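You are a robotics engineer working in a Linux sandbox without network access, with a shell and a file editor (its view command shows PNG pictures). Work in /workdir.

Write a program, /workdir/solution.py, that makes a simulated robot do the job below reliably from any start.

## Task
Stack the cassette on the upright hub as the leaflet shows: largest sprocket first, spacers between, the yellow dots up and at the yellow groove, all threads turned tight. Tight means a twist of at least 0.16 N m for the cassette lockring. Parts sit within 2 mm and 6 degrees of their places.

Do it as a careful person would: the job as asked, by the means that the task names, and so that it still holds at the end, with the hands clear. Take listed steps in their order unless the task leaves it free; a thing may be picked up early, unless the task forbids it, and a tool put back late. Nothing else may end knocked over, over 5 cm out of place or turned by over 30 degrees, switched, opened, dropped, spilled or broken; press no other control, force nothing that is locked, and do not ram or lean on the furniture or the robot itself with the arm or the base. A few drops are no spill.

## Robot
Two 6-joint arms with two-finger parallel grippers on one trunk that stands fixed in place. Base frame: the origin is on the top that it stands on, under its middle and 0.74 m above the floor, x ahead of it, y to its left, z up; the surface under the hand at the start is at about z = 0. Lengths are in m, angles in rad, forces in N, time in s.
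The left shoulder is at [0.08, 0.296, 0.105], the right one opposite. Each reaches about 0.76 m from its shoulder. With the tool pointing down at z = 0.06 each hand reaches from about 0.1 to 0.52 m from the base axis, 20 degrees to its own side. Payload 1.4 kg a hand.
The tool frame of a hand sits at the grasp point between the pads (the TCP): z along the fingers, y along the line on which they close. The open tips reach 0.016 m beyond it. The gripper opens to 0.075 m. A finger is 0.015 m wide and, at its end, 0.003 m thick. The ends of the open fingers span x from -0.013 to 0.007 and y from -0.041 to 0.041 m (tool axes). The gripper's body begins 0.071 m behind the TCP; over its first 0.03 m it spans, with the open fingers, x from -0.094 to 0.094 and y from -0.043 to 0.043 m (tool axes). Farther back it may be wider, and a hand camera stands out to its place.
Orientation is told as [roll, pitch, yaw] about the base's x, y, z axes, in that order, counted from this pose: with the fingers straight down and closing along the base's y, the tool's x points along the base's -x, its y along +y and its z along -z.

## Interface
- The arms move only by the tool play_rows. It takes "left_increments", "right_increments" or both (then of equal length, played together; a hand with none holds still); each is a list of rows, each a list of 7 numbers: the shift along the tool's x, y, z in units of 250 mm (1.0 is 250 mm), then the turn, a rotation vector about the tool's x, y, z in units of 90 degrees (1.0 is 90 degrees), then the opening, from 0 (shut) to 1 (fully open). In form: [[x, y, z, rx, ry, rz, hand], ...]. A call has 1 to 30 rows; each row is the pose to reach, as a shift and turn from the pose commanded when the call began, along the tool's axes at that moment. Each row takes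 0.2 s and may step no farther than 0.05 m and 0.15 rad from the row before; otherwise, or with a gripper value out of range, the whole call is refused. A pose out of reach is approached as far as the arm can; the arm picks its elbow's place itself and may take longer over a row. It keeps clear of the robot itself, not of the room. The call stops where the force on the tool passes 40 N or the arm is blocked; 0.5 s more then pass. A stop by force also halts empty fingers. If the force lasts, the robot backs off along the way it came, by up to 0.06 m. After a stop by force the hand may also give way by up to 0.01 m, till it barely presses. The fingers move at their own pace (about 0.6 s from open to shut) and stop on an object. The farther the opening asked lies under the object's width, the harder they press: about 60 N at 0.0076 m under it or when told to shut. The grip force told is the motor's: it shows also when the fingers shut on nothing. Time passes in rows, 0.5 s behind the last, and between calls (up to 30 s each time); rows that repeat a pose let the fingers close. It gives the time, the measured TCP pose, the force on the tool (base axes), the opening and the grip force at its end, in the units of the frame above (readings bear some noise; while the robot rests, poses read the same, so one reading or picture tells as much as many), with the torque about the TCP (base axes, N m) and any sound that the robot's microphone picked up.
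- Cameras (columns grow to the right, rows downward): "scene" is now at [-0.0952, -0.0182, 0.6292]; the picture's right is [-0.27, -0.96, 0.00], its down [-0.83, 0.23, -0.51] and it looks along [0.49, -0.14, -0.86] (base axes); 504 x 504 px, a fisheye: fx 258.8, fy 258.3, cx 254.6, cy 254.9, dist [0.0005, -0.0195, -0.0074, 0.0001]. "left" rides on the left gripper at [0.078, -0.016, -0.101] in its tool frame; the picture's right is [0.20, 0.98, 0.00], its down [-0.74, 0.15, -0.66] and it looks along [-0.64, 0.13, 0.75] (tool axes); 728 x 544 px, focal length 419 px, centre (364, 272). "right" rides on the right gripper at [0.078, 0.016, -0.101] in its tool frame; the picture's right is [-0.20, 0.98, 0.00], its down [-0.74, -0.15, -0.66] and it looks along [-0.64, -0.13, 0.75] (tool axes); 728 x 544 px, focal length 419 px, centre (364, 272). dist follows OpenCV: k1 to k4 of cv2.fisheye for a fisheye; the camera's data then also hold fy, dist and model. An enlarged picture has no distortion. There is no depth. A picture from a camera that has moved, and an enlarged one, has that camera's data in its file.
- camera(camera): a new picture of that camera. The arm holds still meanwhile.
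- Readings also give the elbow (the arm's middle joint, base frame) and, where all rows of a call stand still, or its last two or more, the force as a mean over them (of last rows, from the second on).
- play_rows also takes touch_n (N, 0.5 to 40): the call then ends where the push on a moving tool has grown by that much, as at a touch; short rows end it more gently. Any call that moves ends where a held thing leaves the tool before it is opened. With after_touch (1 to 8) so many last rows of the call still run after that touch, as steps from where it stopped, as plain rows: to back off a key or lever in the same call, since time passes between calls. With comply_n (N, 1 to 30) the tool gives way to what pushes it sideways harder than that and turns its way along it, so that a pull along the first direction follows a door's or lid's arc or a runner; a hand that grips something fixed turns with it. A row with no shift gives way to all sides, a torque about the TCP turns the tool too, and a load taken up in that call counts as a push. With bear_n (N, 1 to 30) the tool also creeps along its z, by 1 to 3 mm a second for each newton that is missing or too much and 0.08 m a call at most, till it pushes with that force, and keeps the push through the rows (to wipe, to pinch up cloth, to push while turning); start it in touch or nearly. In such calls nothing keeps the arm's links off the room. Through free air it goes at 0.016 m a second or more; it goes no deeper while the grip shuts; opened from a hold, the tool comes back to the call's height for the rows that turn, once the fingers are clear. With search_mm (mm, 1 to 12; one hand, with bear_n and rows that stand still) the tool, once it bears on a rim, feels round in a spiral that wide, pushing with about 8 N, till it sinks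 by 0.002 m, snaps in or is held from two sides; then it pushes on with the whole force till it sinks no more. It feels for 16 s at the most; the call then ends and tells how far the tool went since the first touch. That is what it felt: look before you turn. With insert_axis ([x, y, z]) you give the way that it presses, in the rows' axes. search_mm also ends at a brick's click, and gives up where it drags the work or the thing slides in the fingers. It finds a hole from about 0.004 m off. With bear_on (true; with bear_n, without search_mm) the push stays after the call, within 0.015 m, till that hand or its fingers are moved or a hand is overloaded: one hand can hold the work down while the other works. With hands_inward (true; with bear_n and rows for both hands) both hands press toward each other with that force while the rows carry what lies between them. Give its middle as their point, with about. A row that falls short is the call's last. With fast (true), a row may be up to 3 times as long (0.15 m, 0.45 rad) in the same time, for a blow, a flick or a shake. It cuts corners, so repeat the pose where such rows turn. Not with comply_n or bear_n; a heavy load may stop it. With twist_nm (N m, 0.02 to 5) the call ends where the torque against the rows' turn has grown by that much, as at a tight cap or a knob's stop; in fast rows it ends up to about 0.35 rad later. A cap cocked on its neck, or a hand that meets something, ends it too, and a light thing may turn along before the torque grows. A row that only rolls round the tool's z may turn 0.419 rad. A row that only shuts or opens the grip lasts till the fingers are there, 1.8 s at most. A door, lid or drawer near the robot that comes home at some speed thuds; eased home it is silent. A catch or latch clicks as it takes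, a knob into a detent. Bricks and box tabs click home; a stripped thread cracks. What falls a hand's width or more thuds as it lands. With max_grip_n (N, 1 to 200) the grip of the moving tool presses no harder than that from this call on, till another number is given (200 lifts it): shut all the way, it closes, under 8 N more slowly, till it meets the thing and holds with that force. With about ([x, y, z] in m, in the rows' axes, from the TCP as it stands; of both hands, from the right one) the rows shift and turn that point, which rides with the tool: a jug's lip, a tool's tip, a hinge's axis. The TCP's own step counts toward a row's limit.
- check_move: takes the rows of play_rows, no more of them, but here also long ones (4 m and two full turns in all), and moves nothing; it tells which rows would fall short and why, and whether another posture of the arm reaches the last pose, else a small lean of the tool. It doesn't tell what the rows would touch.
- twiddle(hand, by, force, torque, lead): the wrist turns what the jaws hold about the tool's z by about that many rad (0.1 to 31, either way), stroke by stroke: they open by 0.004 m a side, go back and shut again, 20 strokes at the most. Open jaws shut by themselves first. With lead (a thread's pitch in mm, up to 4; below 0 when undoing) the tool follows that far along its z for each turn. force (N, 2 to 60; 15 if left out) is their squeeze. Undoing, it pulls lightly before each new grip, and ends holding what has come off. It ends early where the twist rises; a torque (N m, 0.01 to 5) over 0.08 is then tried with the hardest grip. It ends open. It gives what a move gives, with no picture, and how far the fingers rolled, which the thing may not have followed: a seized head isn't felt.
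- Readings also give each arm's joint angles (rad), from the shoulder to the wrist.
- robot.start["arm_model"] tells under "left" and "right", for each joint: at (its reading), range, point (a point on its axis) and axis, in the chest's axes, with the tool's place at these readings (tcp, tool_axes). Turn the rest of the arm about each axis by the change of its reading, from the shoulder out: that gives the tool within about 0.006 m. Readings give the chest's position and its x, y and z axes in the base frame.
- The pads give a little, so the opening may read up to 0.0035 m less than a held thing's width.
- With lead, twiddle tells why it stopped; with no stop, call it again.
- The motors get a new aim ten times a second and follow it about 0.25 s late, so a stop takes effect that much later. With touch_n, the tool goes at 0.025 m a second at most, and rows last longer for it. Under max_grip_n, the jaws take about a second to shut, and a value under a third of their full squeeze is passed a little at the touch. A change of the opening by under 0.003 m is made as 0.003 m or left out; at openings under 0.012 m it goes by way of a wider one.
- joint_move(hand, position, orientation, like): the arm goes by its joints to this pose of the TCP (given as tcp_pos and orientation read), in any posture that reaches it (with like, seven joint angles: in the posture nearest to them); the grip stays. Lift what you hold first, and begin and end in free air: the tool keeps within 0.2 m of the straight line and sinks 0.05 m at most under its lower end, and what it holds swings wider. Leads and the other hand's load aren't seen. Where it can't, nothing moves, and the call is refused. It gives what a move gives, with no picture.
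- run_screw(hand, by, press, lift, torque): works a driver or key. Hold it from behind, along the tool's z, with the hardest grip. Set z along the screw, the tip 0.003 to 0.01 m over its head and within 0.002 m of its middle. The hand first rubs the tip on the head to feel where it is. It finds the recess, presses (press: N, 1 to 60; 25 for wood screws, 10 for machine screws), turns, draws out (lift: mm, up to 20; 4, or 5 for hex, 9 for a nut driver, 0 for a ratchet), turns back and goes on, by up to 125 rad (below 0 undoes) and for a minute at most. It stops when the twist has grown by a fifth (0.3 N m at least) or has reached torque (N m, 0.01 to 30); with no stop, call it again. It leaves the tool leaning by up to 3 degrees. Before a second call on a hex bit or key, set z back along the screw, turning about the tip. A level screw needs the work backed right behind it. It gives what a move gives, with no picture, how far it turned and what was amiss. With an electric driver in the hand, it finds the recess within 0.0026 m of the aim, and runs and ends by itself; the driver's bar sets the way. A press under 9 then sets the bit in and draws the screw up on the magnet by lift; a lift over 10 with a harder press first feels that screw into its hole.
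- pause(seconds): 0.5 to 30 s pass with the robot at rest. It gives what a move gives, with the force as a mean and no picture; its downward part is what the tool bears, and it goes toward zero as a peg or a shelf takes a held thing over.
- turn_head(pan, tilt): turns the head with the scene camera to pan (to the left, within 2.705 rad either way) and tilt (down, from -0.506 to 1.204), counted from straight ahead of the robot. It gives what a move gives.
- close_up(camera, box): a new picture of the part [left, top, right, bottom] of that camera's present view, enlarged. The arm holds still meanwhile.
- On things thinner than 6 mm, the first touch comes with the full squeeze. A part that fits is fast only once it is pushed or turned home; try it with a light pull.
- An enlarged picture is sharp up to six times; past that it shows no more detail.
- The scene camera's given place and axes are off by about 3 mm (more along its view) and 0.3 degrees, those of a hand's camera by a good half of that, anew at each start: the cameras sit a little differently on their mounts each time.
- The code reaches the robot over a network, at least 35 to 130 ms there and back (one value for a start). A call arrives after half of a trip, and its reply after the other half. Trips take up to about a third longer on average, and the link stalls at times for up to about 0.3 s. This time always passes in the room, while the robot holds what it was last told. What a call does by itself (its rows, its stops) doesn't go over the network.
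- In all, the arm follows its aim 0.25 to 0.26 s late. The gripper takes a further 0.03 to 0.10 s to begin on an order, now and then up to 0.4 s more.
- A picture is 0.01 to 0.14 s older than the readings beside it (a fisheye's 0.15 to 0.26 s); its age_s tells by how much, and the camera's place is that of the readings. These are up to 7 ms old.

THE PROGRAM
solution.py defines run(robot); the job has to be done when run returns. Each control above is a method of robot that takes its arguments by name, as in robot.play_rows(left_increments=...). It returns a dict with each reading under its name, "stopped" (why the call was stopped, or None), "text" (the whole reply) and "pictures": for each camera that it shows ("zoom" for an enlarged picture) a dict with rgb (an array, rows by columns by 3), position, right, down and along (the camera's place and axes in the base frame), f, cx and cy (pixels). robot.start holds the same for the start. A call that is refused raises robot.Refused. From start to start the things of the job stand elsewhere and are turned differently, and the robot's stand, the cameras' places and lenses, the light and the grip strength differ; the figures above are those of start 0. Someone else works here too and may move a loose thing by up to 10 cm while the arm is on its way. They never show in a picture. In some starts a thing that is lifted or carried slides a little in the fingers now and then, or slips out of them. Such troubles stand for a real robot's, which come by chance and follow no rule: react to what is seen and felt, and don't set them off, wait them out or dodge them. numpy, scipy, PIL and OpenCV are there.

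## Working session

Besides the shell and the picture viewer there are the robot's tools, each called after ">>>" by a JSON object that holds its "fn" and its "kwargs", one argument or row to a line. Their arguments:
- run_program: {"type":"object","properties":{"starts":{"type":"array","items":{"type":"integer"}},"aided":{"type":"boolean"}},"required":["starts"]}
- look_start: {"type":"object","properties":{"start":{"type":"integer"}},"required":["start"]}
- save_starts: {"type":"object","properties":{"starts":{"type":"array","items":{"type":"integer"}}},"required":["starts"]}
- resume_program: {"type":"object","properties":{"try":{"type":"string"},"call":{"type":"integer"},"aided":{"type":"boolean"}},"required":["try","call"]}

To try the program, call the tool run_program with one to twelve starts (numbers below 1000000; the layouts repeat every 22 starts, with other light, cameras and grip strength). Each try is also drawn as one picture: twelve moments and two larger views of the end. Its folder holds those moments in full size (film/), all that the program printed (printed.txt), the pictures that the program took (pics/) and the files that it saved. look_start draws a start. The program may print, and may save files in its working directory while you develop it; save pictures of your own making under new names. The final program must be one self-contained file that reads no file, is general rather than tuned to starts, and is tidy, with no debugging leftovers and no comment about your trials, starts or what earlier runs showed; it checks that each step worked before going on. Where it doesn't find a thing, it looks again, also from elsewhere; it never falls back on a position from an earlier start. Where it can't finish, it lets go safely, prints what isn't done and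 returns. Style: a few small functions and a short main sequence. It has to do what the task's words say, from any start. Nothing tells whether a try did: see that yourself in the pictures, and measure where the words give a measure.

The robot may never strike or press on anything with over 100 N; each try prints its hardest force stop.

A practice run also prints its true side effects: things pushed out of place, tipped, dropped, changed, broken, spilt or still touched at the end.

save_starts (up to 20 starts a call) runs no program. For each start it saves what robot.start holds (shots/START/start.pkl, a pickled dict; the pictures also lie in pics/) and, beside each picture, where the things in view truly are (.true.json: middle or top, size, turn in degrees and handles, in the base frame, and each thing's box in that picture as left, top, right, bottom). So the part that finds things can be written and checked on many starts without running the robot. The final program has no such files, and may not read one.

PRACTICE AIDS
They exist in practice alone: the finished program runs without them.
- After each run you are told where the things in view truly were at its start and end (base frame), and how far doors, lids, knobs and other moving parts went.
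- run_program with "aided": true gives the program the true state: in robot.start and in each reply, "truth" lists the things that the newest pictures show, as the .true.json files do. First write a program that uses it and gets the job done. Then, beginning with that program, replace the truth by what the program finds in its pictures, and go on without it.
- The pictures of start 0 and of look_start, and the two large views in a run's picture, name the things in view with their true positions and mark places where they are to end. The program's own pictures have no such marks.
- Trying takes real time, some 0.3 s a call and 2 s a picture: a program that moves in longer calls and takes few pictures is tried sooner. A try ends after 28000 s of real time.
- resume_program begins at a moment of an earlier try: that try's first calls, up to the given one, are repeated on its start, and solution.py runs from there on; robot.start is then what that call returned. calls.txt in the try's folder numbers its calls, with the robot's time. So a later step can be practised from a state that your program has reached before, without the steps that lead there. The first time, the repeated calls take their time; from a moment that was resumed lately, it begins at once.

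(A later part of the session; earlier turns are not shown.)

```bash
cd /workdir && cat src/c_see.py src/d_models.py
```

```text
# ---------------------------------------------------------------- fitting edge models to pictures

TINTS = {"light": [[0.33, 0.34, 0.33]], "dark": [[-0.33, -0.34, -0.33]], "yellow": [[0.5, 0.5, -1]],
         "dot": [[0, 0.7, -0.7]], "blue": [[-1, 0, 1]], "red": [[1, -1, 0]], "any": 0.7 * np.eye(3)}


def camera_pose(picture):
    u, _, v = np.linalg.svd(np.c_[picture["right"], picture["down"], picture["along"]])
    return pose(picture["position"], u @ v)


def pixels(picture, points):
    """Where points, given in the camera's axes, show in a picture."""
    xy = points[..., :2] / np.maximum(points[..., 2:], 1e-3)
    if "dist" in picture:
        r = norm(xy, axis=-1, keepdims=True) + 1e-9
        xy = xy / r * np.arctan(r) * np.polyval([*picture["dist"][::-1], 1], np.arctan(r) ** 2)
    focal, centre = np.float32([[picture["f"], picture.get("fy", picture["f"])], [picture["cx"], picture["cy"]]])
    return xy * focal + centre - 0.5


def enlarge(robot, camera, picture, place, point, size):
    seen = apply(inv(place), np.array([point]))[0]
    shape = np.array(picture["rgb"].shape[1::-1], float)
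    half = min(picture["f"] * size / norm(seen) / shape[1], 1) * shape / 2
    middle = np.clip(pixels(picture, seen) + 0.5, half, shape - half)
    box = [float(v) for v in (*(middle - half), *(middle + half))]
    return robot.close_up(camera=camera, box=box)["pictures"]["zoom"]


def sample(image, spots):
    spots = spots.astype(np.float32)
    values = cv2.remap(image, spots[..., 0], spots[..., 1], cv2.INTER_LINEAR, borderMode=cv2.BORDER_REPLICATE)
    return values.reshape(*spots.shape[:2], -1)


class View:
    """A picture and the pose of its camera."""

    def __init__(self, picture, place=None):
        self.picture, self.place = picture, camera_pose(picture) if place is None else place
        self.smooth = cv2.GaussianBlur(picture["rgb"].astype(np.float32), (0, 0), 0.8) / 255
        self.tints = {}

    def tint(self, name):
        """The dots may lie in shadow, so their tint doesn't go by brightness."""
        if name not in self.tints:
            shades = self.smooth / (self.smooth.sum(-1, keepdims=True) + 0.1) if name == "dot" else self.smooth
            self.tints[name] = shades @ np.float32(TINTS[name]).T
        return self.tints[name]

    def pixels(self, points):
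        return pixels(self.picture, apply(inv(self.place), points))

    def shows(self, spots):
        return ((spots > 2) & (spots < np.array(self.smooth.shape[1::-1]) - 3)).all(-1)

    def scale(self, T):
        return self.picture["f"] / norm(T[:3, 3] - self.place[:3, 3])

    def at_height(self, T, height):
        """T, shifted along the line of sight to that height."""
        sight = T[:3, 3] - self.place[:3, 3]
        return moved(T, sight * (height - T[2, 3]) / sight[2])

    def outline(self, edges, T):
        """The edge points that count from here, their pixels and their outward normals in the picture."""
        points, along, out = edges((inv(T) @ self.place)[:3, 3])
        spots, ahead, outside = (self.pixels(apply(T, points + 1e-4 * step)) for step in (0, along, out))
        normals = unit(ahead - spots)[:, ::-1] * [-1, 1]
        return points, spots, normals * np.sign(((outside - spots) * normals).sum(1))[:, None]

    def contrast(self, name, spots, across):
        step = sample(self.tint(name), spots - across) - sample(self.tint(name), spots + across)
        return (norm(step, axis=-1) if name == "any" else step[..., 0]) * self.shows(spots)

    def ranked(self, model, T, poses, blur):
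        """The poses near T, in the order of how well the model's edges lie on edges in the picture."""
        score = 0
        for name, edges in model:
            points, _, normals = self.outline(edges, T)
            if len(points):
                spots = pixels(self.picture, apply(np.float32(inv(self.place) @ poses), np.float32(points)))
                score += np.clip(self.contrast(name, spots, normals * max(1.5, blur * self.scale(T))), -0.05, 0.12).sum(1)
        return poses[np.argsort(-score)]

    def slide(self, model, T, reach):
        """Shifts T across the line of sight to where the model matches best."""
        shifts = np.stack(grid(*[np.linspace(-reach, reach, 41)] * 2), -1)
        return self.ranked(model, T, moved(T, shifts[norm(shifts, axis=1) <= reach] @ self.place[:3, :2].T), reach / 20)[0]

    def search(self, mark, model, T, spread):
        """Of many poses that keep the mark where it shows at T, the one that matches best."""
        sight, starts = unit(T[:3, 3] - self.place[:3, 3]), T[None]
        for size, pinned in ((1, mark), (0.3, model)):
            pivots = pose(RANDOM.choice(self.outline(pinned[0][1], T)[0], 1500))
            depths = size * RANDOM.normal(size=1500) / norm(sight @ T[:3, :3] / spread[:3])
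            turns = twist(RANDOM.normal(size=(1500, 6)) * np.r_[0.0003, 0.0003, 0.0003, size * np.array(spread[3:])])
            tries = moved(RANDOM.choice(starts, 1500) @ pivots, np.outer(depths, sight)) @ turns @ inv(pivots)
            starts = self.ranked(model, T, tries, 0.0007)[:30]
        return starts[0]

    def find(self, mark, model, guess, reach, spread):
        """Finds a mark of the model within reach of the guess, then the pose round it that fits best."""
        T = self.slide(mark, guess, reach)
        return best_fit(self.fit(model, self.search(mark, model, T, spread), spread, T) for _ in range(4))

    def probe(self, name, edges, T, reach):
        """For each edge point: how far off the picture's edge lies, how that changes with T, a weight and a tolerance."""
        points, spots, normals = self.outline(edges, T)
        if not len(points):
            return np.zeros(0), np.zeros((0, 6)), np.zeros(0), np.zeros(0)
        rates = np.stack([((self.pixels(apply(T, points + 1e-4 * e)) - spots) * normals).sum(1) for e in (X, Y, Z)], 1) * 1e4
        span = int(max(3, reach * self.scale(T)))
        steps = np.arange(-span, span + 1)
        slope = self.contrast(name, spots[:, None] + normals[:, None] * steps[:, None], normals[:, None]) / 2
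        best = np.argmax(slope * (1 - 0.5 * (steps / span) ** 2), 1)
        inner = np.clip(best, 1, 2 * span - 1)
        a, b, c = (slope[np.arange(len(best)), inner + i] for i in (-1, 0, 1))
        off = steps[inner] + np.clip((a - c) / (2 * (a - 2 * b + c) - 1e-9), -1, 1)
        weight = ((best == inner) & (b > 0.008)) * np.minimum(b / 0.03, 1)
        return off, np.c_[rates, np.cross(points, rates)], weight, np.full(len(off), max(1, span / 4))

    def fit(self, model, T, spread, guess=None):
        """The pose near T at which the model fits, within about spread (m and rad, in its own axes) of the guess."""
        guess, prior = T if guess is None else guess, np.diag(1 / np.square(spread))
        for reach in np.repeat((0.002, 0.0012, 0.0007, 0.0004), 2):
            off, rates, weight, tolerance = map(np.concatenate, zip(*[self.probe(*part, T, reach) for part in model]))
            change, pull = np.zeros(6), prior @ untwist(inv(guess) @ T)
            for _ in range(5):
                trust = weight / (1 + ((off - rates @ change) / tolerance) ** 2) ** 2 / tolerance**2
                firmness = rates.T @ (rates * trust[:, None]) + prior
                change = np.linalg.solve(firmness, rates.T @ (trust * off) - pull)
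            T = T @ twist(change)
        return Fit(T, np.mean((weight > 0) & (abs(off - rates @ change) < 1)), firmness)


class Fit:
    """A fitted pose, the share of the model's edges that lie on edges in the picture, and the pose's firmness."""

    def __init__(self, place, share, firmness):
        self.place, self.share, self.firmness = place, share, firmness


def best_fit(fits):
    return max(fits, key=lambda fit: fit.share)


# ---------------------------------------------------------------- the things' shapes
# A model lists (tint, edges); edges(eye) gives points, directions and normals that point away from the tint.

TEETH = (36, 32, 28, 24, 21, 18, 16, 14, 12, 11)
PLATE, SPACER, COLLAR = 0.0016, 0.00235, 0.0018
SHOULDER, HUB_HEIGHT = -0.0376, 0.162
SLOT_PITCH, RACK_FLOOR = 0.0383, 0.012
RACK_HALF, BOARD_HALF = (0.13, 0.065), (0.115, 0.175)
# Places on the board, from its middle: x points from the sprockets' row to the spacers.
SPROCKET_PEGS = {14: (-0.071, 0.132, 0.025), 12: (-0.071, 0.042, 0.025), 11: (-0.071, -0.043, 0.025)}
LOCKRING_PEG = (-0.071, -0.128, 0.028)
SPACER_PEGS = [(0.011, 0.108 - 0.072 * i, 0.0272) for i in range(4)] + [(0.081, 0.144 - 0.072 * i, 0.0272) for i in range(5)]


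def tip_radius(teeth):
    return 0.00635 / np.sin(np.pi / teeth) + 0.0019


def polar(radius, angle):
    return np.stack([radius * np.cos(angle), radius * np.sin(angle), 0 * angle], -1)


def circle(radius, count, inward=False):
    out = polar(1, np.arange(count) * 2 * np.pi / count)
    return radius * out, -out if inward else out


def polygon(corners):
    points, along, _ = lines([(a, b, Z) for a, b in zip(corners, np.roll(corners, -1, 0))], 0.0015)(None)
    return points, np.cross(along, Z)


def toothed_rim(teeth):
    tip, corners = tip_radius(teeth), []
    for angle in np.pi / 2 + np.arange(teeth) * 2 * np.pi / teeth:
        corners += [*apply(turn(Z, angle), np.array([(tip, -0.00165, 0), (tip, 0.00165, 0)]))]
        gullet = (tip - 0.0019) * X + polar(0.00395, np.radians(np.linspace(242, 118, 7)))
        corners += [*apply(turn(Z, angle + np.pi / teeth), gullet)]
    return polygon(corners)


def splined_bore():
    angles = np.radians(np.add.outer(40 * np.arange(9), (-4, 4, 16, 24))).ravel()
    return polar(np.tile((0.0165, 0.0165, 0.0176, 0.0176), 9), angles), polar(-1, angles)


def lines(segments, step=0.001):
    rows = []
    for a, b, out in np.array(segments, float).reshape(-1, 3, 3):
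        count = max(1, int(norm(b - a) / step))
        rows += [(a + (b - a) * (i + 0.5) / count, unit(b - a), out) for i in range(count)]
    edges = tuple(np.array(rows).reshape(-1, 3, 3).swapaxes(0, 1))
    return lambda eye: edges


def wall(loop, top, bottom, hide=False):
    """The outline of an upright wall along a loop; with hide, only where it faces away from the eye."""
    points, out = loop

    def edges(eye):
        facing = ((eye - points) * out).sum(1) > 0
        heights = np.where(facing == (eye[2] > top), bottom, top)
        keep = ~(facing & hide)
        return (points + np.outer(heights, Z))[keep], np.cross(Z, out)[keep], out[keep]
    return edges


def plate(loop, half):
    """The edges of a plate's face, and those of its other face where they show."""
    points, out = loop

    def edges(eye):
        facing, face = ((eye - points) * out).sum(1) > 0, np.sign(eye[2]) * half * Z
        normals = np.r_[out, out[facing]]
        return np.r_[points + face, points[facing] - face], np.cross(Z, normals), normals
    return edges


def bevelled(loop, height, bevel):
    points, out = loop

    def edges(eye):
        beyond = ((eye - points) * out).sum(1) < height - eye[2]
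        return points + height * Z - bevel * np.where(beyond[:, None], out, Z), np.cross(Z, out), out
    return edges


def placed(model, T):
    def move(edges):
        def moved_edges(eye):
            points, along, out = edges(apply(inv(T), eye[None])[0])
            return apply(T, points), along @ T[:3, :3].T, out @ T[:3, :3].T
        return moved_edges
    return [(name, move(edges)) for name, edges in model]


def beside_hub(model, top):
    """Without the edges that the hub hides, which stands that far out of the part."""
    def trimmed(edges):
        def shown_edges(eye):
            points, along, out = edges(eye)
            sight = points[:, None] + (eye - points)[:, None] * np.linspace(0.2, 1, 5)[:, None] * top / eye[2]
            keep = norm(sight[..., :2], axis=-1).min(1) > 0.0178
            return points[keep], along[keep], out[keep]
        return shown_edges
    return [(name, trimmed(edges)) for name, edges in model] if top > 0.002 else model


def sprocket_model(teeth, up=np.zeros(3)):
    """x points to the yellow dot, z out of the dot's face. Standing in the rack, only the side that is up shows."""
    def shown(points, out, outside=0.0):
        keep = (points @ up > -0.01) & (norm(points, axis=1) > outside)
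        return points[keep], out[keep]

    if teeth == 11:
        edges = [plate(shown(*toothed_rim(teeth), 0.021), PLATE / 2), wall(splined_bore(), COLLAR, COLLAR),
                 wall(circle(0.0203, 50), COLLAR, COLLAR)]
    else:
        edges = [plate(shown(*loop), PLATE / 2) for loop in (toothed_rim(teeth), splined_bore())]
    return [("any", outline) for outline in edges] + dot_model(teeth)


def dot_place(teeth):
    return pose({11: (0.0187, 0, COLLAR), 12: (0.0193, 0, PLATE / 2)}.get(teeth, (0.0205, 0, PLATE / 2)))


def dot_model(teeth):
    return placed([("dot", wall(circle({11: 0.0015, 12: 0.0017}.get(teeth, 0.00225), 16), 0, 0))], dot_place(teeth))


def spacer_model():
    return [("blue", wall(circle(0.0205, 90), SPACER / 2, -SPACER / 2)),
            ("blue", wall(circle(0.0178, 70, True), SPACER / 2, -SPACER / 2, True))]


def lockring_model():
    """Its frame lies in the middle of its knurled head."""
    knurl = polygon(polar(np.tile((0.02, 0.0192), 48), np.arange(96) * np.pi / 48))
    return [("red", wall(knurl, 0.002, -0.002)), ("red", wall(circle(0.0115, 60, True), 0.0017, -0.002, True))]


def cap_model():
    """The hub's frame lies in the middle of its top, with x toward the yellow groove."""
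    return [("light", bevelled(circle(0.00955, 60), -0.001, 0.00047)),
            ("light", bevelled(circle(0.00595, 40, True), -0.001, 0.00047))]


def hub_model(bare=0.036):
    """The hub's top and that much of its splines."""
    def flanks(eye):
        out = polar(1, np.arctan2(eye[1], eye[0]) + np.arccos(0.01722 / norm(eye[:2])) * np.array([1, -1]))
        return lines([(0.01722 * u - 0.004 * Z, 0.01722 * u - min(bare, 0.02) * Z, u) for u in out])(eye)

    def rim(eye):
        points, along, out = wall(circle(0.01497, 80, True), 0, 0)(eye)
        far = ((eye - points) * out).sum(1) > 0
        return points[far], along[far], out[far]

    def groove(eye):
        sides = [s for s in (1, -1) if s * eye[1] < 0.4 * norm(eye[:2])]
        return lines([((0.01605, s * 0.00262, -0.001), (0.01605, s * 0.00262, 0.002 - bare), s * Y) for s in sides])(eye)

    return cap_model() + [("light", rim)] + [("yellow", groove), ("any", flanks)] * (bare > 0.008)


def finger_model(width):
    segments = []
    for s in (1, -1):
        y = s * width / 2
        segments += [((0.006, y + s * 0.00276, 0.013), (0.006, y + s * 0.0058, -0.004), s * Y),
                     ((-0.00537, y, 0.0149), (-0.01793, y, 0.001), Z - X), ((0.002, y, 0.01492), (-0.006, y, 0.01492), Z)]
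        segments += [((0.006, y + s * 0.0003, 0.0142), (0.006, y + s * 0.0024, 0.0142), Z)] * 3
    return [("dark", lines(segments, 0.0007))]


class Part:
    """A sprocket, a spacer or the lockring.

    seat is the height of its middle in the hub's frame once it is stacked, peg its place on the board (the large
    sprockets have none), loose its pose if it has gone astray, and span the width of a grip on its edges."""

    def __init__(self, name, model, radius, seat, teeth=0, peg=None):
        self.name, self.model, self.radius, self.seat, self.teeth = name, model, radius, seat, teeth
        self.mark, self.rim = (dot_model(teeth), model[:1]) if teeth else (model, model)
        self.peg = None if peg is None else pose(peg) @ turn(Z, np.pi * (teeth > 0))
        self.span = radius - 0.017 if peg is None else 2 * radius
        self.threaded, self.rolled, self.loose = seat > 0, 0.0, None

    def fits(self, width):
        """Whether fingers that read this width hold the part by its edges."""
        return abs(width + 0.0012 - self.span) < 0.003

    def disc(self, T):
        return Solid(T, [0, 0, PLATE / 2], self.radius)

    def balls(self):
        rings = np.arange(self.radius - 0.007, 0.01, -0.022)
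        return np.array([(*point, 0.01) for r in rings for point in circle(r, int(r / 0.0035) + 2)[0]])


def cassette():
    """The parts in the order in which they go on the hub."""
    parts = []
    for i, teeth in enumerate(TEETH):
        bottom = SHOULDER + i * (PLATE + SPACER)
        if i:
            parts.append(Part(f"spacer {i}", spacer_model(), 0.0205, bottom - SPACER / 2, peg=SPACER_PEGS[i - 1]))
        parts.append(Part(f"the {teeth} tooth sprocket", sprocket_model(teeth), tip_radius(teeth), bottom + PLATE / 2,
                          teeth, SPROCKET_PEGS.get(teeth)))
    return parts + [Part("the lockring", lockring_model(), 0.02, 0.004, peg=LOCKRING_PEG)]
```

```bash
cd /workdir && cat src/e_survey.py src/f_bench.py src/g_plan.py
```

```text
# ---------------------------------------------------------------- the bench, seen from the head

CELL = 0.004
GROUND = np.stack(np.meshgrid(np.arange(-0.12, 0.76, CELL), np.arange(-1.04, 0.72, CELL), 0, indexing="ij"), -1)[:, :, 0]


def colours(view, height):
    """Maps of the bench at that height: where it shows mat, wood, paper and yellow."""
    spots = view.pixels(GROUND + height * Z)
    rgb = sample(view.smooth, spots) * view.shows(spots)[..., None]
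    total = rgb.sum(-1) + 0.02
    red, green, blue = np.moveaxis(rgb, -1, 0) / total
    mat = green - red > 0.035
    return {"mat": mat, "wood": (red - green > 0.03) & (red - green < 0.2) & (green - blue > 0.045),
            "paper": (total > 1.7 * np.median(total[mat])) & (abs(red - blue) < 0.09) & ~mat,
            "yellow": (np.minimum(red, green) - blue) * total}


def find_plank(wood, half, open_end=0.0):
    """The pose of the wooden rectangle with these half sizes, and how well it fits.

    That much of its far end may be hidden."""
    span = np.arange(-60, 61) * CELL
    spots = np.stack(np.meshgrid(span, span, 0, indexing="ij"), -1)[:, :, 0]
    found = []
    for angle in np.radians(np.arange(-50, 50, 1.5)):
        local = apply(turn(Z, -angle), spots)
        out = (abs(local[..., :2]) - half).max(-1)
        shown = local[..., 0] < half[0] - open_end if open_end else True
        border = shown * np.clip(-out / CELL * 2, -1, 1) * (abs(out) < 0.014)
        pattern = border / abs(border).sum() + 0.5 * (out < 0) / (out < 0).sum()
        score = cv2.filter2D(wood.astype(np.float32), -1, pattern.astype(np.float32), borderType=cv2.BORDER_CONSTANT)
        best = np.unravel_index(score.argmax(), score.shape)
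        found.append((pose(GROUND[best]) @ turn(Z, angle), score[best]))
    return max(found, key=lambda candidate: candidate[1])


def yellow_spots(view, count=8):
    """Places where the hub may stand: thin yellow marks at the height of its groove."""
    yellow = colours(view, HUB_HEIGHT - 0.018)["yellow"]
    ridge = ndimage.gaussian_filter(yellow, 1) - ndimage.maximum_filter(ndimage.minimum_filter(yellow, 4), 8)
    ridge[(ridge < ndimage.maximum_filter(ridge, 9)) | (GROUND[..., 0] < 0.12)] = -1
    return GROUND.reshape(-1, 3)[np.argsort(-ridge.ravel())[:count]] + (0.016, 0, HUB_HEIGHT)


class Clutter:
    """Whatever else stands on the bench: leaflets that lean back, and things up to a hand's width high."""

    def __init__(self, view, known):
        low = colours(view, 0.05)
        other = ~low["mat"] & ~low["wood"] & (GROUND[..., 0] > 0.2)
        paper = colours(view, 0)["paper"] & (GROUND[..., 0] > 0.2)
        eye = view.place[:3, 3]
        for mask, level_of_map in ((other, 0.05), (paper, 0)):
            heights = (np.arange(0, 0.19, 0.015) - level_of_map) / (eye[2] - level_of_map)
            spots = GROUND[mask] + level_of_map * Z
            sight = spots[:, None] + heights[:, None] * (eye - spots)[:, None]
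            sight = np.concatenate([sight, np.full(sight.shape[:2] + (1,), 0.02)], -1)
            mask[mask] = np.min([solid.gap(sight) for solid in known], 0) > 0
        paper = ndimage.binary_opening(paper, iterations=2)
        behind = np.cumsum(np.maximum.accumulate(paper), 0) * CELL
        height = np.maximum(0.11 * ndimage.binary_opening(other, iterations=2), np.minimum(1.9 * behind, 0.28))
        filled = height[::2, ::2, None] > np.arange(0.004, 0.45, 2 * CELL)
        self.distance = ndimage.distance_transform_edt(~filled) * 2 * CELL - CELL

    def gap(self, balls):
        cells = np.moveaxis((balls[..., :3] - GROUND[0, 0] - 0.004 * Z) / (2 * CELL), -1, 0)
        return (ndimage.map_coordinates(self.distance, cells, order=1, mode="nearest") - balls[..., 3]).min(-1)


class Bench:
    """Where the things are and how far the work has got."""

    def __init__(self, robot):
        self.robot = robot
        self.hub = self.rack = self.board = self.clutter = self.picture = None
        self.parts = cassette()
        self.racked, self.stacked = [part for part in self.parts if part.peg is None], []
        self.arms = left, right = Arm(robot, "left", self.obstacles), Arm(robot, "right", self.obstacles)
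        left.other, right.other = right, left

    def slot(self, part):
        """The pose that a sprocket has in the rack with its dot at the top."""
        place = [(3 - TEETH.index(part.teeth)) * SLOT_PITCH, 0, RACK_FLOOR + part.radius - 0.0003]
        return self.rack @ pose(place) @ turn(Y, -np.pi / 2)

    def note_racked(self, part, T):
        """Takes the rack's place and a sprocket's roll from that sprocket's pose."""
        part.rolled = -np.arctan2(T[2, 1], T[2, 0])
        self.rack = turn(Z, np.arctan2(-T[1, 2], -T[0, 2]))
        self.rack = moved(self.rack, T[:3, 3] - self.slot(part)[:3, 3])

    def things(self):
        solids = [("hub", post(self.hub[:3, 3], 0.0175, 0, HUB_HEIGHT)),
                  ("flange", post(self.hub[:3, 3], 0.035, 0, HUB_HEIGHT + SHOULDER - 0.006)),
                  ("foot", Solid(lifted(self.hub, -HUB_HEIGHT), [0.055, 0.055, 0.01])),
                  ("rack", Solid(self.rack, [*RACK_HALF, 0.028])), ("board", Solid(self.board, [*BOARD_HALF, 0.03]))]
        solids += [(part.name, part.disc(self.slot(part))) for part in self.racked]
        return solids + [("hub", part.disc(lifted(self.hub, part.seat))) for part in self.stacked if part.teeth]

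    def obstacles(self):
        room = [("room", Solid(pose(place), [9, 9, 9])) for place in (-9 * Z, 9.7 * X, 9.82 * Y)]
        if self.clutter is None:
            return room + [("unknown", Solid(pose(0.63 * X), [0.5, 9, 0.18]))]
        return room + [("clutter", self.clutter)] + self.things()

    def hub_model(self):
        """What shows of the hub, with the topmost sprocket on it."""
        top = [part for part in self.stacked if part.teeth][-1:]
        rims = [placed(beside_hub(part.rim, -part.seat), pose(part.seat * Z))[0] for part in top]
        return hub_model(-self.stacked[-1].seat - SPACER / 2 if top else 0.036) + rims

    def look(self, point=None, size=None):
        """A picture from the head, enlarged to a square of that size round the point."""
        if point is None:
            self.picture = self.robot.camera(camera="scene")["pictures"]["scene"]
            return View(self.picture)
        return View(enlarge(self.robot, "scene", self.picture, camera_pose(self.picture), point, size))

    def find_hub(self, view):
        for spot in yellow_spots(view):
            close, model = self.look(spot, 0.19), hub_model()
            fit = close.fit(model, close.slide(model, pose(spot) @ turn(Z, np.pi), 0.025), [0.01] * 3 + [0.001] * 3)
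            fit = close.fit(model, close.at_height(fit.place, HUB_HEIGHT), [0.01, 0.01, 0.0001, 0.001, 0.001, 0.003])
            if fit.share > 0.55:
                return fit.place
        return None

    def survey(self):
        """Finds hub, rack and board, turning the head if need be."""
        self.arms[0].park()
        self.arms[1].park(OUT_OF_SIGHT)
        for pan in (-0.3, -0.8, 0.2):
            self.robot.turn_head(pan=pan, tilt=1.0)
            self.robot.pause(seconds=0.5)
            view = self.look()
            wood = colours(view, 0.012)["wood"]
            (rack, rack_match), (board, board_match) = find_plank(wood, RACK_HALF, 0.06), find_plank(wood, BOARD_HALF)
            self.hub = self.find_hub(view) if self.hub is None else self.hub
            self.rack, self.board = rack if rack_match > 0.6 else self.rack, board if board_match > 0.6 else self.board
            if not any(thing is None for thing in (self.hub, self.rack, self.board)):
                self.clutter = self.clutter or Clutter(view, [solid for _, solid in self.things()])
                return
        raise Trouble("hub, rack and board were not all found")


# ---------------------------------------------------------------- choosing grips (tool poses in a part's frame)

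ENOUGH_ROOM, LEAST_ROOM, SCANT_ROOM, WORTHLESS = 0.02, 0.005, 0.002, -0.2
PINCH_DEPTH, PINCH_OPENING = 0.014, 0.02
STEP = np.radians(5)
ANGLES, SKEWS, SLOT_LEANS = STEP * np.arange(-26, 27), 3 * STEP * np.arange(-7, 8), (0, 0.12, -0.12)
LEANS, AROUND = np.radians([-25, -20, -15, -10, 7.5, 10, 15, 20, 25, 30, 35, 40, 45]), np.radians(np.arange(-180, 180, 10))
STROKE = np.radians(np.arange(0, 140, 10))
HOVER, HIGH_HOVER = 0.024, 0.04


def least_room(arm, poses, width, *near):
    return np.minimum(arm.room(arm.inverse(np.array(poses)), width, near).min(0), ENOUGH_ROOM)


def worth(room):
    return room + 30 * np.minimum(room - LEAST_ROOM, 0)


def best(values):
    return np.unravel_index(values.argmax(), values.shape)


def pinches(part):
    """Grips on a sprocket's faces, by skew, side and angle: the hand comes from angle, the tips lie skew farther round."""
    skew, side, angle = np.meshgrid(SKEWS, (1, -1), ANGLES, indexing="ij")
    back, across = polar(1, angle), np.multiply.outer(side, Z)
    axes = np.stack([np.cross(back, across), across, -back], -1)
    return pose(polar(part.radius - PINCH_DEPTH, angle + skew) + 0.016 * back, axes)


def drawn_back(part, grip):
    """The pose in which the fingers of a pinch have just left the sprocket."""
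    way = unit((grip @ pose(0.016 * Z))[..., :3, 3] * (1, 1, 0))
    corner = apply(grip, np.array([(0.007, 0, 0.016), (-0.005, 0, 0.016), (-0.02, 0, 0), (-0.04, 0, -0.025)]))
    ahead = (corner * way[..., None, :]).sum(-1)
    inside = np.maximum((part.radius + 0.012) ** 2 - (corner**2).sum(-1) + ahead**2, 0)
    return moved(grip, way * (np.sqrt(inside) - ahead * (inside > 0)).max(-1)[..., None])


def is_pinch(grip):
    return abs(grip[..., 2, 1]) > 0.9


def clear_of(part, grip, height=0.03):
    """The pose from which a grip is begun."""
    return np.where(is_pinch(grip)[..., None, None], drawn_back(part, grip), lifted(grip, -np.sign(grip[..., 2, 2]) * height))


def room_at_hub(bench, arm, part, grips):
    """The large sprockets go on in a pinch, the other parts by their edges."""
    if part.peg is not None:
        return least_room(arm, [lifted(bench.hub, height) @ grips for height in (HOVER + 0.006, part.seat)], part.span + 0.008, "hub")
    low = lifted(bench.hub, part.seat + 0.005)
    poses = [lifted(bench.hub, HIGH_HOVER) @ grips, low @ grips, low @ drawn_back(part, grips)]
    return np.where(is_pinch(grips), least_room(arm, poses, 0.006, "hub"), 0)


def out_of_slot(part, lean, share=1.0):
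    """Lifts a sprocket, in its slot's axes, by that share of the way out; leaning it lets the wrist reach higher."""
    bottom = -part.radius * X
    return pose(bottom + np.multiply.outer(share, 0.021 * X)) @ turn(Y, lean * np.square(share)) @ pose(-bottom)


def room_to_lift(arm, part, slot, grips):
    """For each of the leans."""
    return np.array([least_room(arm, [slot @ out_of_slot(part, lean) @ grips], PLATE, part.name) - 0.03 * abs(lean)
                     for lean in SLOT_LEANS])


def pinch_rooms(bench, arm, part):
    """All pinches and the room that they leave in the slot, on the way out and at the hub."""
    grips, slot = pinches(part), bench.slot(part)
    in_slot = least_room(arm, [slot @ grips, slot @ drawn_back(part, grips)], PINCH_OPENING, part.name)
    return grips, in_slot, np.minimum(in_slot, room_to_lift(arm, part, slot, grips).max(0)), room_at_hub(bench, arm, part, grips)


def plan_pinch(bench, part):
    """The next thing to do with a sprocket in the rack: an arm, a pinch in the slot's axes and a turn.

    With no turn the sprocket goes to the hub. Else it has to be turned in its slot first, since no
    hand can both take it out and put it on with the dot at the groove."""
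    rooms = [(arm, *pinch_rooms(bench, arm, part)) for arm in bench.arms]
    rolls = np.subtract.outer(ANGLES, ANGLES) - part.rolled
    effort = np.where(abs(rolls) > STEP / 2, 0.005 + 0.003 * abs(rolls), 0) + 0.003 * SKEWS[:, None, None, None] ** 2
    ways = []
    for arm, grips, _, out, at_hub in rooms:
        value = worth(np.minimum(out[..., :, None], at_hub[..., None, :])) - effort
        ways.append((value.max(), arm, grips[best(value)[:3]], rolls[best(value)[2:]]))
    value, arm, grip, needed = max(ways, key=lambda way: way[0])
    if value < WORTHLESS:
        raise Trouble(f"no hand can take {part.name} from the rack to the hub")
    return (arm, grip, 0) if abs(needed) <= STEP / 2 else plan_roll(part, rooms, needed)


def plan_roll(part, rooms, needed):
    strokes = []
    for (arm, grips, in_slot, _, _), steps in itertools.product(rooms, range(1, int(abs(needed) / STEP) + 2)):
        room = np.lib.stride_tricks.sliding_window_view(in_slot, steps + 1, -1).min(-1)
        angle = min(steps * STEP, abs(needed))
        value = worth(room) - 0.001 * SKEWS[:, None, None] ** 2 + 0.03 * angle / abs(needed)
        skew, side, first = best(value)
        strokes.append((value.max(), arm, grips[skew, side, first + steps * (needed < 0)], np.sign(needed) * angle))
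    value, arm, grip, angle = max(strokes, key=lambda stroke: stroke[0])
    if value < WORTHLESS:
        raise Trouble(f"no hand can turn {part.name} in its slot")
    return arm, grip, angle


def edge_grip(angle, lean, below):
    """A grip across a flat part's rim with the fingers' lower corners, which reach that far below its middle."""
    lean = np.asarray(lean, float)
    inward = np.clip(below / np.tan(2 * lean), 0, 0.004)
    touch = np.stack([np.where(lean > 0, 0.006, -0.004) - below * np.sin(lean) - inward * np.cos(lean), 0 * lean,
                      0.015 - below * np.cos(lean) + inward * np.sin(lean)], -1)
    return turn(Z, angle) @ turn(Y, -lean) @ DOWN @ pose(-touch)


def edge_grips(part):
    """By lean and angle: beside the rib that carries a ring, across two teeth, or from a large sprocket's bore to a tooth."""
    below = 0.0025 if part.seat < -0.006 else 0.002
    if not part.teeth:
        return edge_grip(AROUND[part.threaded | (abs(np.sin(AROUND)) < 0.9)], LEANS[:, None], below)
    tips = polar(part.radius, np.pi / 2 + np.arange(part.teeth) * 2 * np.pi / part.teeth)
    if part.peg is None:
        bore = tips * (1 - part.span / part.radius)
        first, second = np.r_[tips, bore], np.r_[bore, tips]
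    else:
        steps = [step for step in range(part.teeth) if abs(step - part.teeth / 2) <= 1]
        first, second = np.tile(tips, (len(steps), 1)), np.concatenate([np.roll(tips, step, 0) for step in steps])
    x, y, _ = (first - second).T
    return pose((first + second) / 2) @ edge_grip(np.arctan2(-x, y), LEANS[:, None], below)


def free_turn(rooms):
    """From the room at each of the clockwise steps of STROKE: how far the hand can go."""
    return STROKE[np.cumprod(np.array(rooms[1:]) > 0.01, 0).sum(0)]


def plan_edge_grip(bench, part, place):
    """An arm, its grip on a part that lies at the place, and how far a ring is best turned on the way to the hub.

    A grip that doesn't suit the hub will do if there is no other; the part is handed over then."""
    grips, turns = turn(Y, np.pi * (place[2, 2] < 0)) @ edge_grips(part), turn(Z, [0] if part.teeth else AROUND)
    lean, near = (0.44, ["board"]) if part.loose is None else (0.13, ["board", "rack", "foot", "room"])
    ways = []
    for arm in bench.arms:
        at_place = least_room(arm, [lifted(place, height) @ grips for height in (0, 0.015, 0.03)], part.span + 0.008, *near)
        at_hub = np.maximum(room_at_hub(bench, arm, part, turns[:, None, None] @ grips), SCANT_ROOM)
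        value = worth(at_place) + worth(at_hub) - 0.8 * np.maximum(at_place, at_hub) + 0.2 * np.minimum(at_place, at_hub)
        value -= 0.001 * sum(norm(arm.inverse(T @ grips)[..., 4:], axis=-1) for T in (place, bench.hub @ turns[:, None, None]))
        value -= 0.03 * abs(LEANS[:, None] - lean)
        if part.threaded:
            value += 0.02 * np.sqrt(free_turn([np.roll(at_hub, k, 0) for k in range(len(STROKE))]))
        elif part.teeth:
            value -= 0.5 * norm((grips @ pose(0.012 * Z))[..., :2, 3], axis=-1) * (part.peg is not None)
        else:
            value -= 0.01 * grips[..., 0, 1] ** 8
        ways.append((value.max(), arm, grips[best(value)[1:]], turns[best(value)[0]]))
    value, arm, grip, turned = max(ways, key=lambda way: way[0])
    if value < WORTHLESS:
        raise Trouble(f"no hand can pick up {part.name}")
    return arm, grip, turned


def free_face(hold):
    """Whether the face of a held part that is open to view is that of the dot (1) or the back (-1)."""
    return -1 if hold[2, 2] < -0.5 else 1


def plan_hand_over(bench, giver):
    """A pose for the held part, and a grip in which the other hand takes it there: one that suits the hub if it can."""
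    part, taker, n = giver.part, giver.other, 20000
    grips = (pinches(part)[3:-3] if part.peg is None else turn(Y, [0, np.pi])[:, None, None] @ edge_grips(part)).reshape(-1, 4, 4)
    at_hub, width = np.maximum(room_at_hub(bench, taker, part, grips), 0), PINCH_OPENING if part.peg is None else part.span + 0.008
    places = pose(RANDOM.uniform((0.2, -0.15, 0.25), (0.45, 0.15, 0.45), (4000, 3)), Rotation.random(4000, RANDOM).as_matrix())
    places = places[least_room(giver, [places @ giver.hold, places @ clear_of(part, giver.hold)], giver.width + 0.01) > 0.015]
    places, chosen = RANDOM.choice(places, n), RANDOM.choice(len(grips), n, p=(at_hub + 0.002) / (at_hub + 0.002).sum())
    room = least_room(taker, [places @ grips[chosen], places @ clear_of(part, grips[chosen])], width, "hand")
    places, chosen, room = (values[np.argsort(-room)[:800]] for values in (places, chosen, room))
    apart = gap_between(*[np.concatenate(arm.balls(arm.inverse(places @ hold), opening, arm.error), -2)
                          for arm, hold, opening in ((giver, giver.hold, giver.width + 0.01), (taker, grips[chosen], width))])
    in_view = free_face(giver.hold) * (places[:, :3, 2] * unit(taker.base + 0.3 * Z - places[:, :3, 3])).sum(1)
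    value = worth(np.minimum(room, apart)) + 0.1 * np.minimum(apart, 0.05) + at_hub[chosen] + 0.03 * np.minimum(in_view, 0.5)
    if value.max() < WORTHLESS:
        raise Trouble(f"the hands can't pass {part.name}")
    return places[value.argmax()], grips[chosen[value.argmax()]]
```

```bash
cd /workdir && cat src/h_rack.py src/i_hub.py
```

```text
# ---------------------------------------------------------------- calibrating an arm

def direction(arm, point, aside, elevation):
    """From the point up toward the arm's shoulder, turned aside by that angle."""
    x, y, _ = arm.base - point
    return polar(np.cos(elevation), np.arctan2(y, x) + aside) + np.sin(elevation) * Z


def fitted_error(arm, hub, sightings):
    def misses(error):
        tools = [links(arm.base + error[6:], q + error[:6])[-1] for q, _, _ in sightings]
        return np.concatenate([weight @ untwist(inv(tool @ seen) @ hub) for tool, (_, seen, weight) in zip(tools, sightings)]
                              + [error / ERROR_SPREAD])
    return optimize.least_squares(misses, arm.error, x_scale=ERROR_SPREAD, loss="soft_l1").x


def calibrate(bench, arm):
    """Finds the arm's errors from three looks at the hub, so that it has the hub where the head sees it."""
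    middle, sightings = bench.hub[:3, 3] - 0.01 * Z, []
    for aside, elevation in ((0, 0.9), (0.9, 0.6), (-0.9, 0.6), (0, 0.5), (0.5, 1.0), (-0.5, 1.0)):
        arm.travel(arm.vantage(middle, direction(arm, middle, aside, elevation), 0.17))
        view = arm.look(middle, 0.09 if sightings else 0.14)
        fit = view.find(cap_model(), hub_model(), bench.hub, 0.03, [0.008] * 3 + [0.03 if sightings else 0.08] * 3)
        if fit.share > 0.5:
            doubt = inv(fit.firmness) + np.diag(np.square([0.0005] * 3 + [0.012] * 3))
            sightings.append((joints(arm.base, arm.reading), inv(arm.tool) @ fit.place, inv(np.linalg.cholesky(doubt))))
            arm.error = fitted_error(arm, bench.hub, sightings)
        if len(sightings) == 3:
            return
    raise Trouble(f"the {arm.hand} camera does not find the hub")


# ---------------------------------------------------------------- taking a sprocket from the rack

def dot_turns(view, part, T, reach):
    """T, turned by up to reach teeth either way, and how yellow the dot's place is for each turn."""
    turns = T @ turn(Z, np.arange(-reach, reach + 1) * 2 * np.pi / part.teeth)
    return turns, sample(view.tint("dot"), view.pixels((turns @ dot_place(part.teeth))[:, None, :3, 3])).ravel()


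def by_dot(view, part, T, guess, reach):
    """A sprocket's rim fits as well some teeth farther round; its dot tells which turn is right, or else the guess."""
    pitch = 2 * np.pi / part.teeth
    turns, yellow = dot_turns(view, part, T @ turn(Z, pitch * np.rint(heading(inv(T) @ guess) / pitch)), reach)
    return turns[yellow.argmax() if yellow.max() > yellow[reach] + 0.08 else reach]


def spot_racked(bench, arm, part, near):
    """The pose of a sprocket in its slot, seen from close to the tool pose near."""
    guess = bench.slot(part) @ turn(Z, part.rolled)
    arm.travel(arm.vantage(guess[:3, 3], bench.rack[:3, :3] @ (-0.5, 0, 1), 0.1 + 1.6 * part.radius, near=near), FULL_OPENING)
    view, model = arm.look(guess[:3, 3], 2 * part.radius + 0.04), sprocket_model(part.teeth, guess[2, :3])
    fit = best_fit(view.find(mark, model, guess, 0.02, [0.006] * 3 + [0.03, 0.03, 0.15]) for mark in (part.mark, model[:1]))
    if fit.share < 0.48:
        raise Trouble(f"{part.name} is not seen in the rack")
    return by_dot(view, part, fit.place, guess, 2)


def plumb(part, T):
    """T, tipped about the sprocket's foot till it stands upright."""
    foot = pose(-part.radius * X)
    return T @ foot @ turn(Y, -np.arctan2(T[2, 2], T[2, 0])) @ inv(foot)


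def pinch(arm, part, place, grip):
    arm.travel(place @ drawn_back(part, grip), PINCH_OPENING)
    arm.move(place @ grip, 0.012, rest=1)
    arm.settle(place @ grip, height=0.0012)
    arm.grip(0)
    arm.relax()
    if not 0.0003 < arm.width < 0.003:
        raise Trouble(f"the fingers have missed {part.name}")


def pinch_racked(arm, part, slot, grip):
    """Pinches a sprocket and stands it up, since it would wedge where it leans; gives the slot's pose as felt."""
    pinch(arm, part, slot, grip)
    slot = plumb(part, arm.tool @ inv(grip))
    arm.move(slot @ grip, 0.004)
    return slot


def roll_in_slot(arm, part, slot, grip, angle):
    """Turns a pinched sprocket just clear of the slot's floor, and lets it stand again."""
    down = slot @ turn(Z, angle)
    arm.follow([*lifted(slot, 0.005) @ turn(Z, np.linspace(0, angle, int(abs(angle) / 0.1) + 2)) @ grip] + [down @ grip] * 2)
    part.rolled += angle
    arm.grip(PINCH_OPENING)
    arm.move(down @ drawn_back(part, grip), 0.012)


def lift_from_slot(bench, arm, part, slot, grip):
    way = slot @ out_of_slot(part, SLOT_LEANS[room_to_lift(arm, part, slot, grip).argmax()], np.arange(6) / 5) @ grip
    try:
        arm.follow(way[1:])
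        arm.settle(way[-1], 0.002, 0.002)
    except Trouble:
        arm.move(slot @ grip, 0.005)
        raise
    bench.racked = [other for other in bench.racked if other is not part]
    arm.take(part, turn(Z, -part.rolled) @ grip, way)


def fetch_racked(bench, part):
    """Gives the arm that holds the sprocket. A hand looks before it grips, and the plan is made anew after each look."""
    seen = {}
    for _ in range(18):
        arm, grip, angle = plan_pinch(bench, part)
        arm.other.park()
        if arm not in seen:
            seen[arm] = spot_racked(bench, arm, part, bench.slot(part) @ drawn_back(part, grip))
            bench.note_racked(part, seen[arm])
            continue
        bench.note_racked(part, seen[arm])
        slot = pinch_racked(arm, part, seen[arm] @ turn(Z, -part.rolled), grip)
        if not angle:
            lift_from_slot(bench, arm, part, slot, grip)
            return arm
        roll_in_slot(arm, part, slot, grip, angle)
        seen = {}
    raise Trouble(f"{part.name} could not be turned in the rack")


# ---------------------------------------------------------------- taking a part that lies flat

def spot_flat(arm, part, guess, reach):
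    """The pose of a part that faces the camera; a ring keeps the turn of the guess."""
    view, spread = arm.look(guess[:3, 3], 2 * part.radius + 2 * reach), [reach / 4] * 3 + [0.03, 0.03, 0.06]
    fit = view.find(part.rim, part.rim, guess, reach, spread)
    if fit.share < 0.4:
        raise Trouble(f"{part.name} is not seen in its place")
    if part.teeth:
        seen = view.fit(part.model, by_dot(view, part, fit.place, guess, part.teeth // 2), spread).place
    else:
        seen = fit.place @ turn(Z, heading(inv(fit.place) @ guess))
    return level(seen) if abs(seen[2, 2]) > np.cos(0.06) else seen


def grip_edges(arm, part, guess, grip):
    """Looks at the part from close by and grips it; gives the pose that it was seen in."""
    arm.travel(guess @ clear_of(part, grip), part.span + 0.008)
    seen = spot_flat(arm, part, guess, 0.022)
    close = seen @ clear_of(part, grip, 0.008)
    arm.follow([*line(arm.aim, close, 0.01), *line(close, seen @ grip, 0.004)])
    with contextlib.suppress(Trouble):
        arm.settle(seen @ grip)
    arm.grip(0)
    arm.relax()
    if not part.fits(arm.width):
        raise Trouble(f"the fingers have missed {part.name}")
    return seen


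def fetch_flat(bench, part):
    """Gives the arm that holds the part."""
    place = bench.board @ part.peg if part.loose is None else part.loose
    arm, grip, turned = plan_edge_grip(bench, part, place)
    arm.other.park()
    seen = grip_edges(arm, part, place, grip)
    if part.loose is None:
        bench.board = moved(bench.board, seen[:3, 3] - place[:3, 3])
    way = lifted(arm.aim, np.arange(6) * 0.006)
    arm.take(part, turned @ grip, way)
    arm.follow(way[1:])
    return arm


# ---------------------------------------------------------------- putting a part on the hub

PUSH, ON_RIM, ASTRIDE = 0.006, 0.0006, 0.038


def wiggle(arm, goal, radius, dither, circles):
    """Takes the held part to goal while it circles and turns to and fro, since it sticks under a plain push."""
    share = np.arange(1, 10 * circles + 1) / (10 * circles)
    start, angle = arm.aim @ inv(arm.hold), 2 * np.pi * circles * share
    way = start @ twist(np.outer(np.minimum(share * circles, 1), untwist(inv(start) @ goal)))
    radii = radius * np.sqrt(abs(np.sin(np.pi * share)))
    arm.follow(way @ pose(polar(radii, angle)) @ turn(Z, dither * np.sin(2 * angle)) @ arm.hold)


def height_over(arm, hub):
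    return (inv(hub) @ arm.held)[2, 3]


def lower(arm, hub, height):
    """Takes the held part down the hub's axis, and takes up the soft joints' lag on the way."""
    for above in (0.009, 0.005, 0.002, 0):
        arm.move(arm.lag @ lifted(hub, height + above) @ arm.hold, 0.006, rest=1)


def slip_on(arm, hub, depth):
    """Works the held part down the hub to that depth; gives the height that it got to.

    While the part rests on the hub's rim, the circles grow and are kept round the middle."""
    height, stuck = 0.003, 0
    lower(arm, hub, height)
    lag, push = arm.lag, PUSH
    while height > depth and stuck < (1 if height < min(depth + 0.006, -0.004) else 4):
        wiggle(arm, lag @ lifted(hub, height - push), 0.001 * (1 + stuck), 0.025 + 0.008 * stuck, 1 + stuck)
        before, height = height, height_over(arm, hub)
        stuck, on_rim = 0 if height < before - 0.002 else stuck + 1, height > -0.001
        lag, push = moved(lag, (hub - arm.held)[:3, 3] * (on_rim, on_rim, 0)), PUSH - 0.002 * on_rim
    return height


def find_hub_again(bench, view):
    model = bench.hub_model()
    fit = view.find(model, model, bench.hub, 0.012, [0.004] * 3 + [0.02] * 3)
    if fit.share < 0.28:
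        raise Trouble("the hub is not seen")
    return fit.place


def watchers(bench, idle):
    """Ways to look at the hub: from the head and, if it finds a place for that, from the idle hand."""
    top = bench.hub[:3, 3]
    try:
        idle.travel(idle.vantage(top, direction(idle, top, 0, 0.85), 0.3, 0.35))
        error = bench.hub @ inv(find_hub_again(bench, idle.look(top - 0.02 * Z, 0.17)))
    except Trouble:
        idle.park()
        return [bench.look]

    def look(point, size):
        view = idle.look(point, size)
        return View(view.picture, error @ view.place)
    return [bench.look, look]


def seen_pinch(arm, looks, guess, height_doubt):
    """The hold as the watchers see it; each of them is in doubt about the distance."""
    part, firmness, pull = arm.part, np.diag(np.array([0.01, 0.01, height_doubt, 0.1, 0.1, 0.1]) ** -2), np.zeros(6)
    for look in looks:
        view = look(guess[:3, 3], 2 * part.radius + 0.05)
        fit = view.find(part.model, part.model, guess, 0.02, [0.003] * 3 + [0.05, 0.05, 0.04])
        if fit.share > 0.4:
            depth = np.r_[0.01 * (inv(guess) @ view.place)[:3, 3], 0, 0, 0]
            weight = inv(inv(fit.firmness) + np.outer(depth, depth) + np.diag(np.repeat([0.0003, 0.005], 3) ** 2))
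            firmness, pull = firmness + weight, pull + weight @ untwist(inv(guess) @ by_dot(view, part, fit.place, guess, 2))
    if not pull.any():
        raise Trouble(f"{part.name} is not seen in the hand")
    return inv(guess @ twist(np.linalg.solve(firmness, pull))) @ arm.tool


def put_on_pinched(bench, arm):
    """The hand's own camera sees a pinched sprocket edge on, so the other cameras line it up."""
    part, hub = arm.part, bench.hub
    arm.travel(lifted(hub, HIGH_HOVER) @ arm.hold)
    looks = watchers(bench, arm.other)
    arm.move(arm.lag @ lifted(hub, 0.02) @ arm.hold, rest=2)
    arm.hold = seen_pinch(arm, looks, arm.held, 0.003)
    for _ in range(4):
        height = slip_on(arm, hub, part.seat + 0.005)
        if height < -0.007:
            hold, down = arm.hold, level(arm.held)
            arm.part = None
            arm.follow(lifted(down, np.array([0.002, 0.004, 0.004])) @ hold, 0.012)
            return arm.move(lifted(down, 0.004) @ drawn_back(part, hold), 0.006)
        arm.move(lifted(arm.aim, PUSH / 2), rest=2)
        arm.hold = seen_pinch(arm, looks, lifted(arm.held, ON_RIM - height_over(arm, hub)), 0.0005)
        arm.move(lifted(arm.aim, 0.014), 0.005)
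    raise Trouble(f"{part.name} does not go on the hub")


def line_up(bench, arm):
    """Goes over the hub and looks at it and the held part with the hand's camera; gives the hub's pose."""
    part = arm.part
    arm.travel(lifted(bench.hub, HOVER + 0.006 * part.threaded) @ arm.hold)
    view = arm.look(bench.hub[:3, 3] + 0.008 * Z, 0.11)
    held = view.find(part.mark, part.model, arm.held, 0.005, [0.002] * 3 + [0.04, 0.04, 0.06])
    if held.share < 0.35:
        raise Trouble(f"{part.name} is not seen in the hand")
    unturned = turn(Z, 0 if part.teeth else heading(inv(held.place) @ arm.held))
    arm.hold = inv(held.place @ unturned) @ arm.tool
    return find_hub_again(bench, view)


def feel_rim(arm, hub):
    """The height that the held part reads when it is set down beside the middle, on the hub's rim."""
    lower(arm, moved(hub, 0.004 * X), 0.004)
    arm.move(lifted(arm.aim, -0.003 - PUSH), 0.003, rest=1)
    height = height_over(arm, hub)
    arm.move(lifted(arm.aim, 0.014), 0.005)
    return height


def let_go(arm, rise):
    arm.part = None
    arm.relax()
    arm.grip(min(arm.width + 0.01, FULL_OPENING))
    arm.move(lifted(arm.aim, rise), 0.008)


def put_on_by_edge(bench, arm):
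    part, hub = arm.part, line_up(bench, arm)
    rim = feel_rim(arm, hub) if part.seat > -0.008 else ON_RIM
    on = rim - np.clip(-0.4 * part.seat, 0.0013, 0.0045)
    if slip_on(arm, hub, min(on, rim + part.seat)) > on:
        raise Trouble(f"{part.name} does not go on the hub")
    let_go(arm, 0.012 - part.seat)


def is_seated(bench, part):
    """Whether the head sees the part lie level in its place; its height follows from its being on the hub's axis."""
    guess, model = lifted(bench.hub, part.seat), beside_hub(part.model, -part.seat)
    view = bench.look(guess[:3, 3], 2 * part.radius + 0.05)
    fit = view.find(model, model, guess, 0.008, [0.002] * 3 + [0.03, 0.03, 0.02])
    sight, off = fit.place[:3, 3] - view.place[:3, 3], (fit.place - guess)[:3, 3]
    height = off[2] - sight[2] * (off[:2] @ sight[:2]) / (sight[:2] @ sight[:2])
    return fit.share > 0.35 and height < 0.0025 and fit.place[2, 2] > np.cos(0.09)


def rub_home(bench, part):
    """Rubs a part that hangs on the hub with a fingertip on each side of the hub."""
    grips = edge_grip(*grid(AROUND, LEANS), 0)
    poses = [lifted(bench.hub, height) @ grips for height in (HOVER + 0.006, part.seat)]
    rooms = np.array([least_room(arm, poses, ASTRIDE, "hub") for arm in bench.arms])
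    hand, grip = best(rooms + RANDOM.uniform(0, 0.003, len(grips)) - 0.03 * abs(grips[:, 2, 0] + 0.4))
    arm = bench.arms[hand]
    arm.hold = grips[grip]
    arm.travel(lifted(bench.hub, HOVER) @ arm.hold, ASTRIDE)
    slip_on(arm, find_hub_again(bench, arm.look(bench.hub[:3, 3], 0.11)), part.seat)
    lift_off(bench, arm)


# ---------------------------------------------------------------- the lockring

ON_THREAD, LEAD, TIGHT = 0.008, 0.00106, 0.35


def stroke(bench, arm, press=0.0):
    """Turns the held lockring clockwise as far as the hand can go; tells whether the twist has stopped it."""
    span = free_turn(room_at_hub(bench, arm, arm.part, turn(Z, -STROKE) @ arm.hold))
    angles = np.linspace(0, span, int(span / 0.05) + 2)[1:]
    way = lifted(arm.aim @ inv(arm.hold), -press - angles * LEAD / (2 * np.pi)) @ turn(Z, -angles)
    reason = arm.play(way @ arm.hold, twist_nm=TIGHT)
    if reason and "torque" not in reason:
        raise Trouble("the hand was held up at the lockring")
    return bool(reason)


def turn_back(arm, hub, hold, height):
    angles = np.linspace(heading(inv(hub) @ arm.aim @ inv(hold)), 0, 20)
    arm.follow(lifted(hub, height) @ turn(Z, angles) @ hold)


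def start_thread(bench, arm):
    """Presses the lockring on the hub, gives it a first turn, and pulls to feel whether the thread has taken it."""
    hub = line_up(bench, arm)
    lower(arm, hub, ON_THREAD + 0.0025)
    wiggle(arm, arm.lag @ lifted(hub, ON_THREAD - 0.004), 0.001, 0, 1)
    if stroke(bench, arm):
        turn_back(arm, hub, arm.hold, ON_THREAD)
        raise Trouble("the lockring jams on its thread")
    low = arm.tool
    arm.move(lifted(arm.aim, (low - arm.aim)[2, 3] + 0.007), 0.003, rest=1)
    if (arm.tool - low)[2, 3] > 0.003:
        raise Trouble("the lockring does not catch its thread")
    arm.move(low, 0.003)


def tighten(bench, arm):
    """Stroke by stroke, till the twist has stopped two in a row."""
    part, hold, stops = arm.part, arm.hold, 0
    ring = pose(arm.held[:3, 3], bench.hub[:3, :3])
    for _ in range(60):
        let_go(arm, 0.003)
        if stops == 2:
            return arm.move(lifted(arm.aim, 0.02), 0.008)
        turn_back(arm, ring, hold, 0.003)
        with contextlib.suppress(Trouble):
            ring = spot_flat(arm, part, ring, 0.008)
            arm.move(ring @ hold, 0.004)
            arm.settle(ring @ hold)
            arm.grip(0)
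            arm.relax()
            if part.fits(arm.width):
                arm.part, arm.hold = part, inv(ring) @ arm.tool
                stops = stops + 1 if stroke(bench, arm, 0.001) else 0
    raise Trouble("the lockring does not get tight")
```

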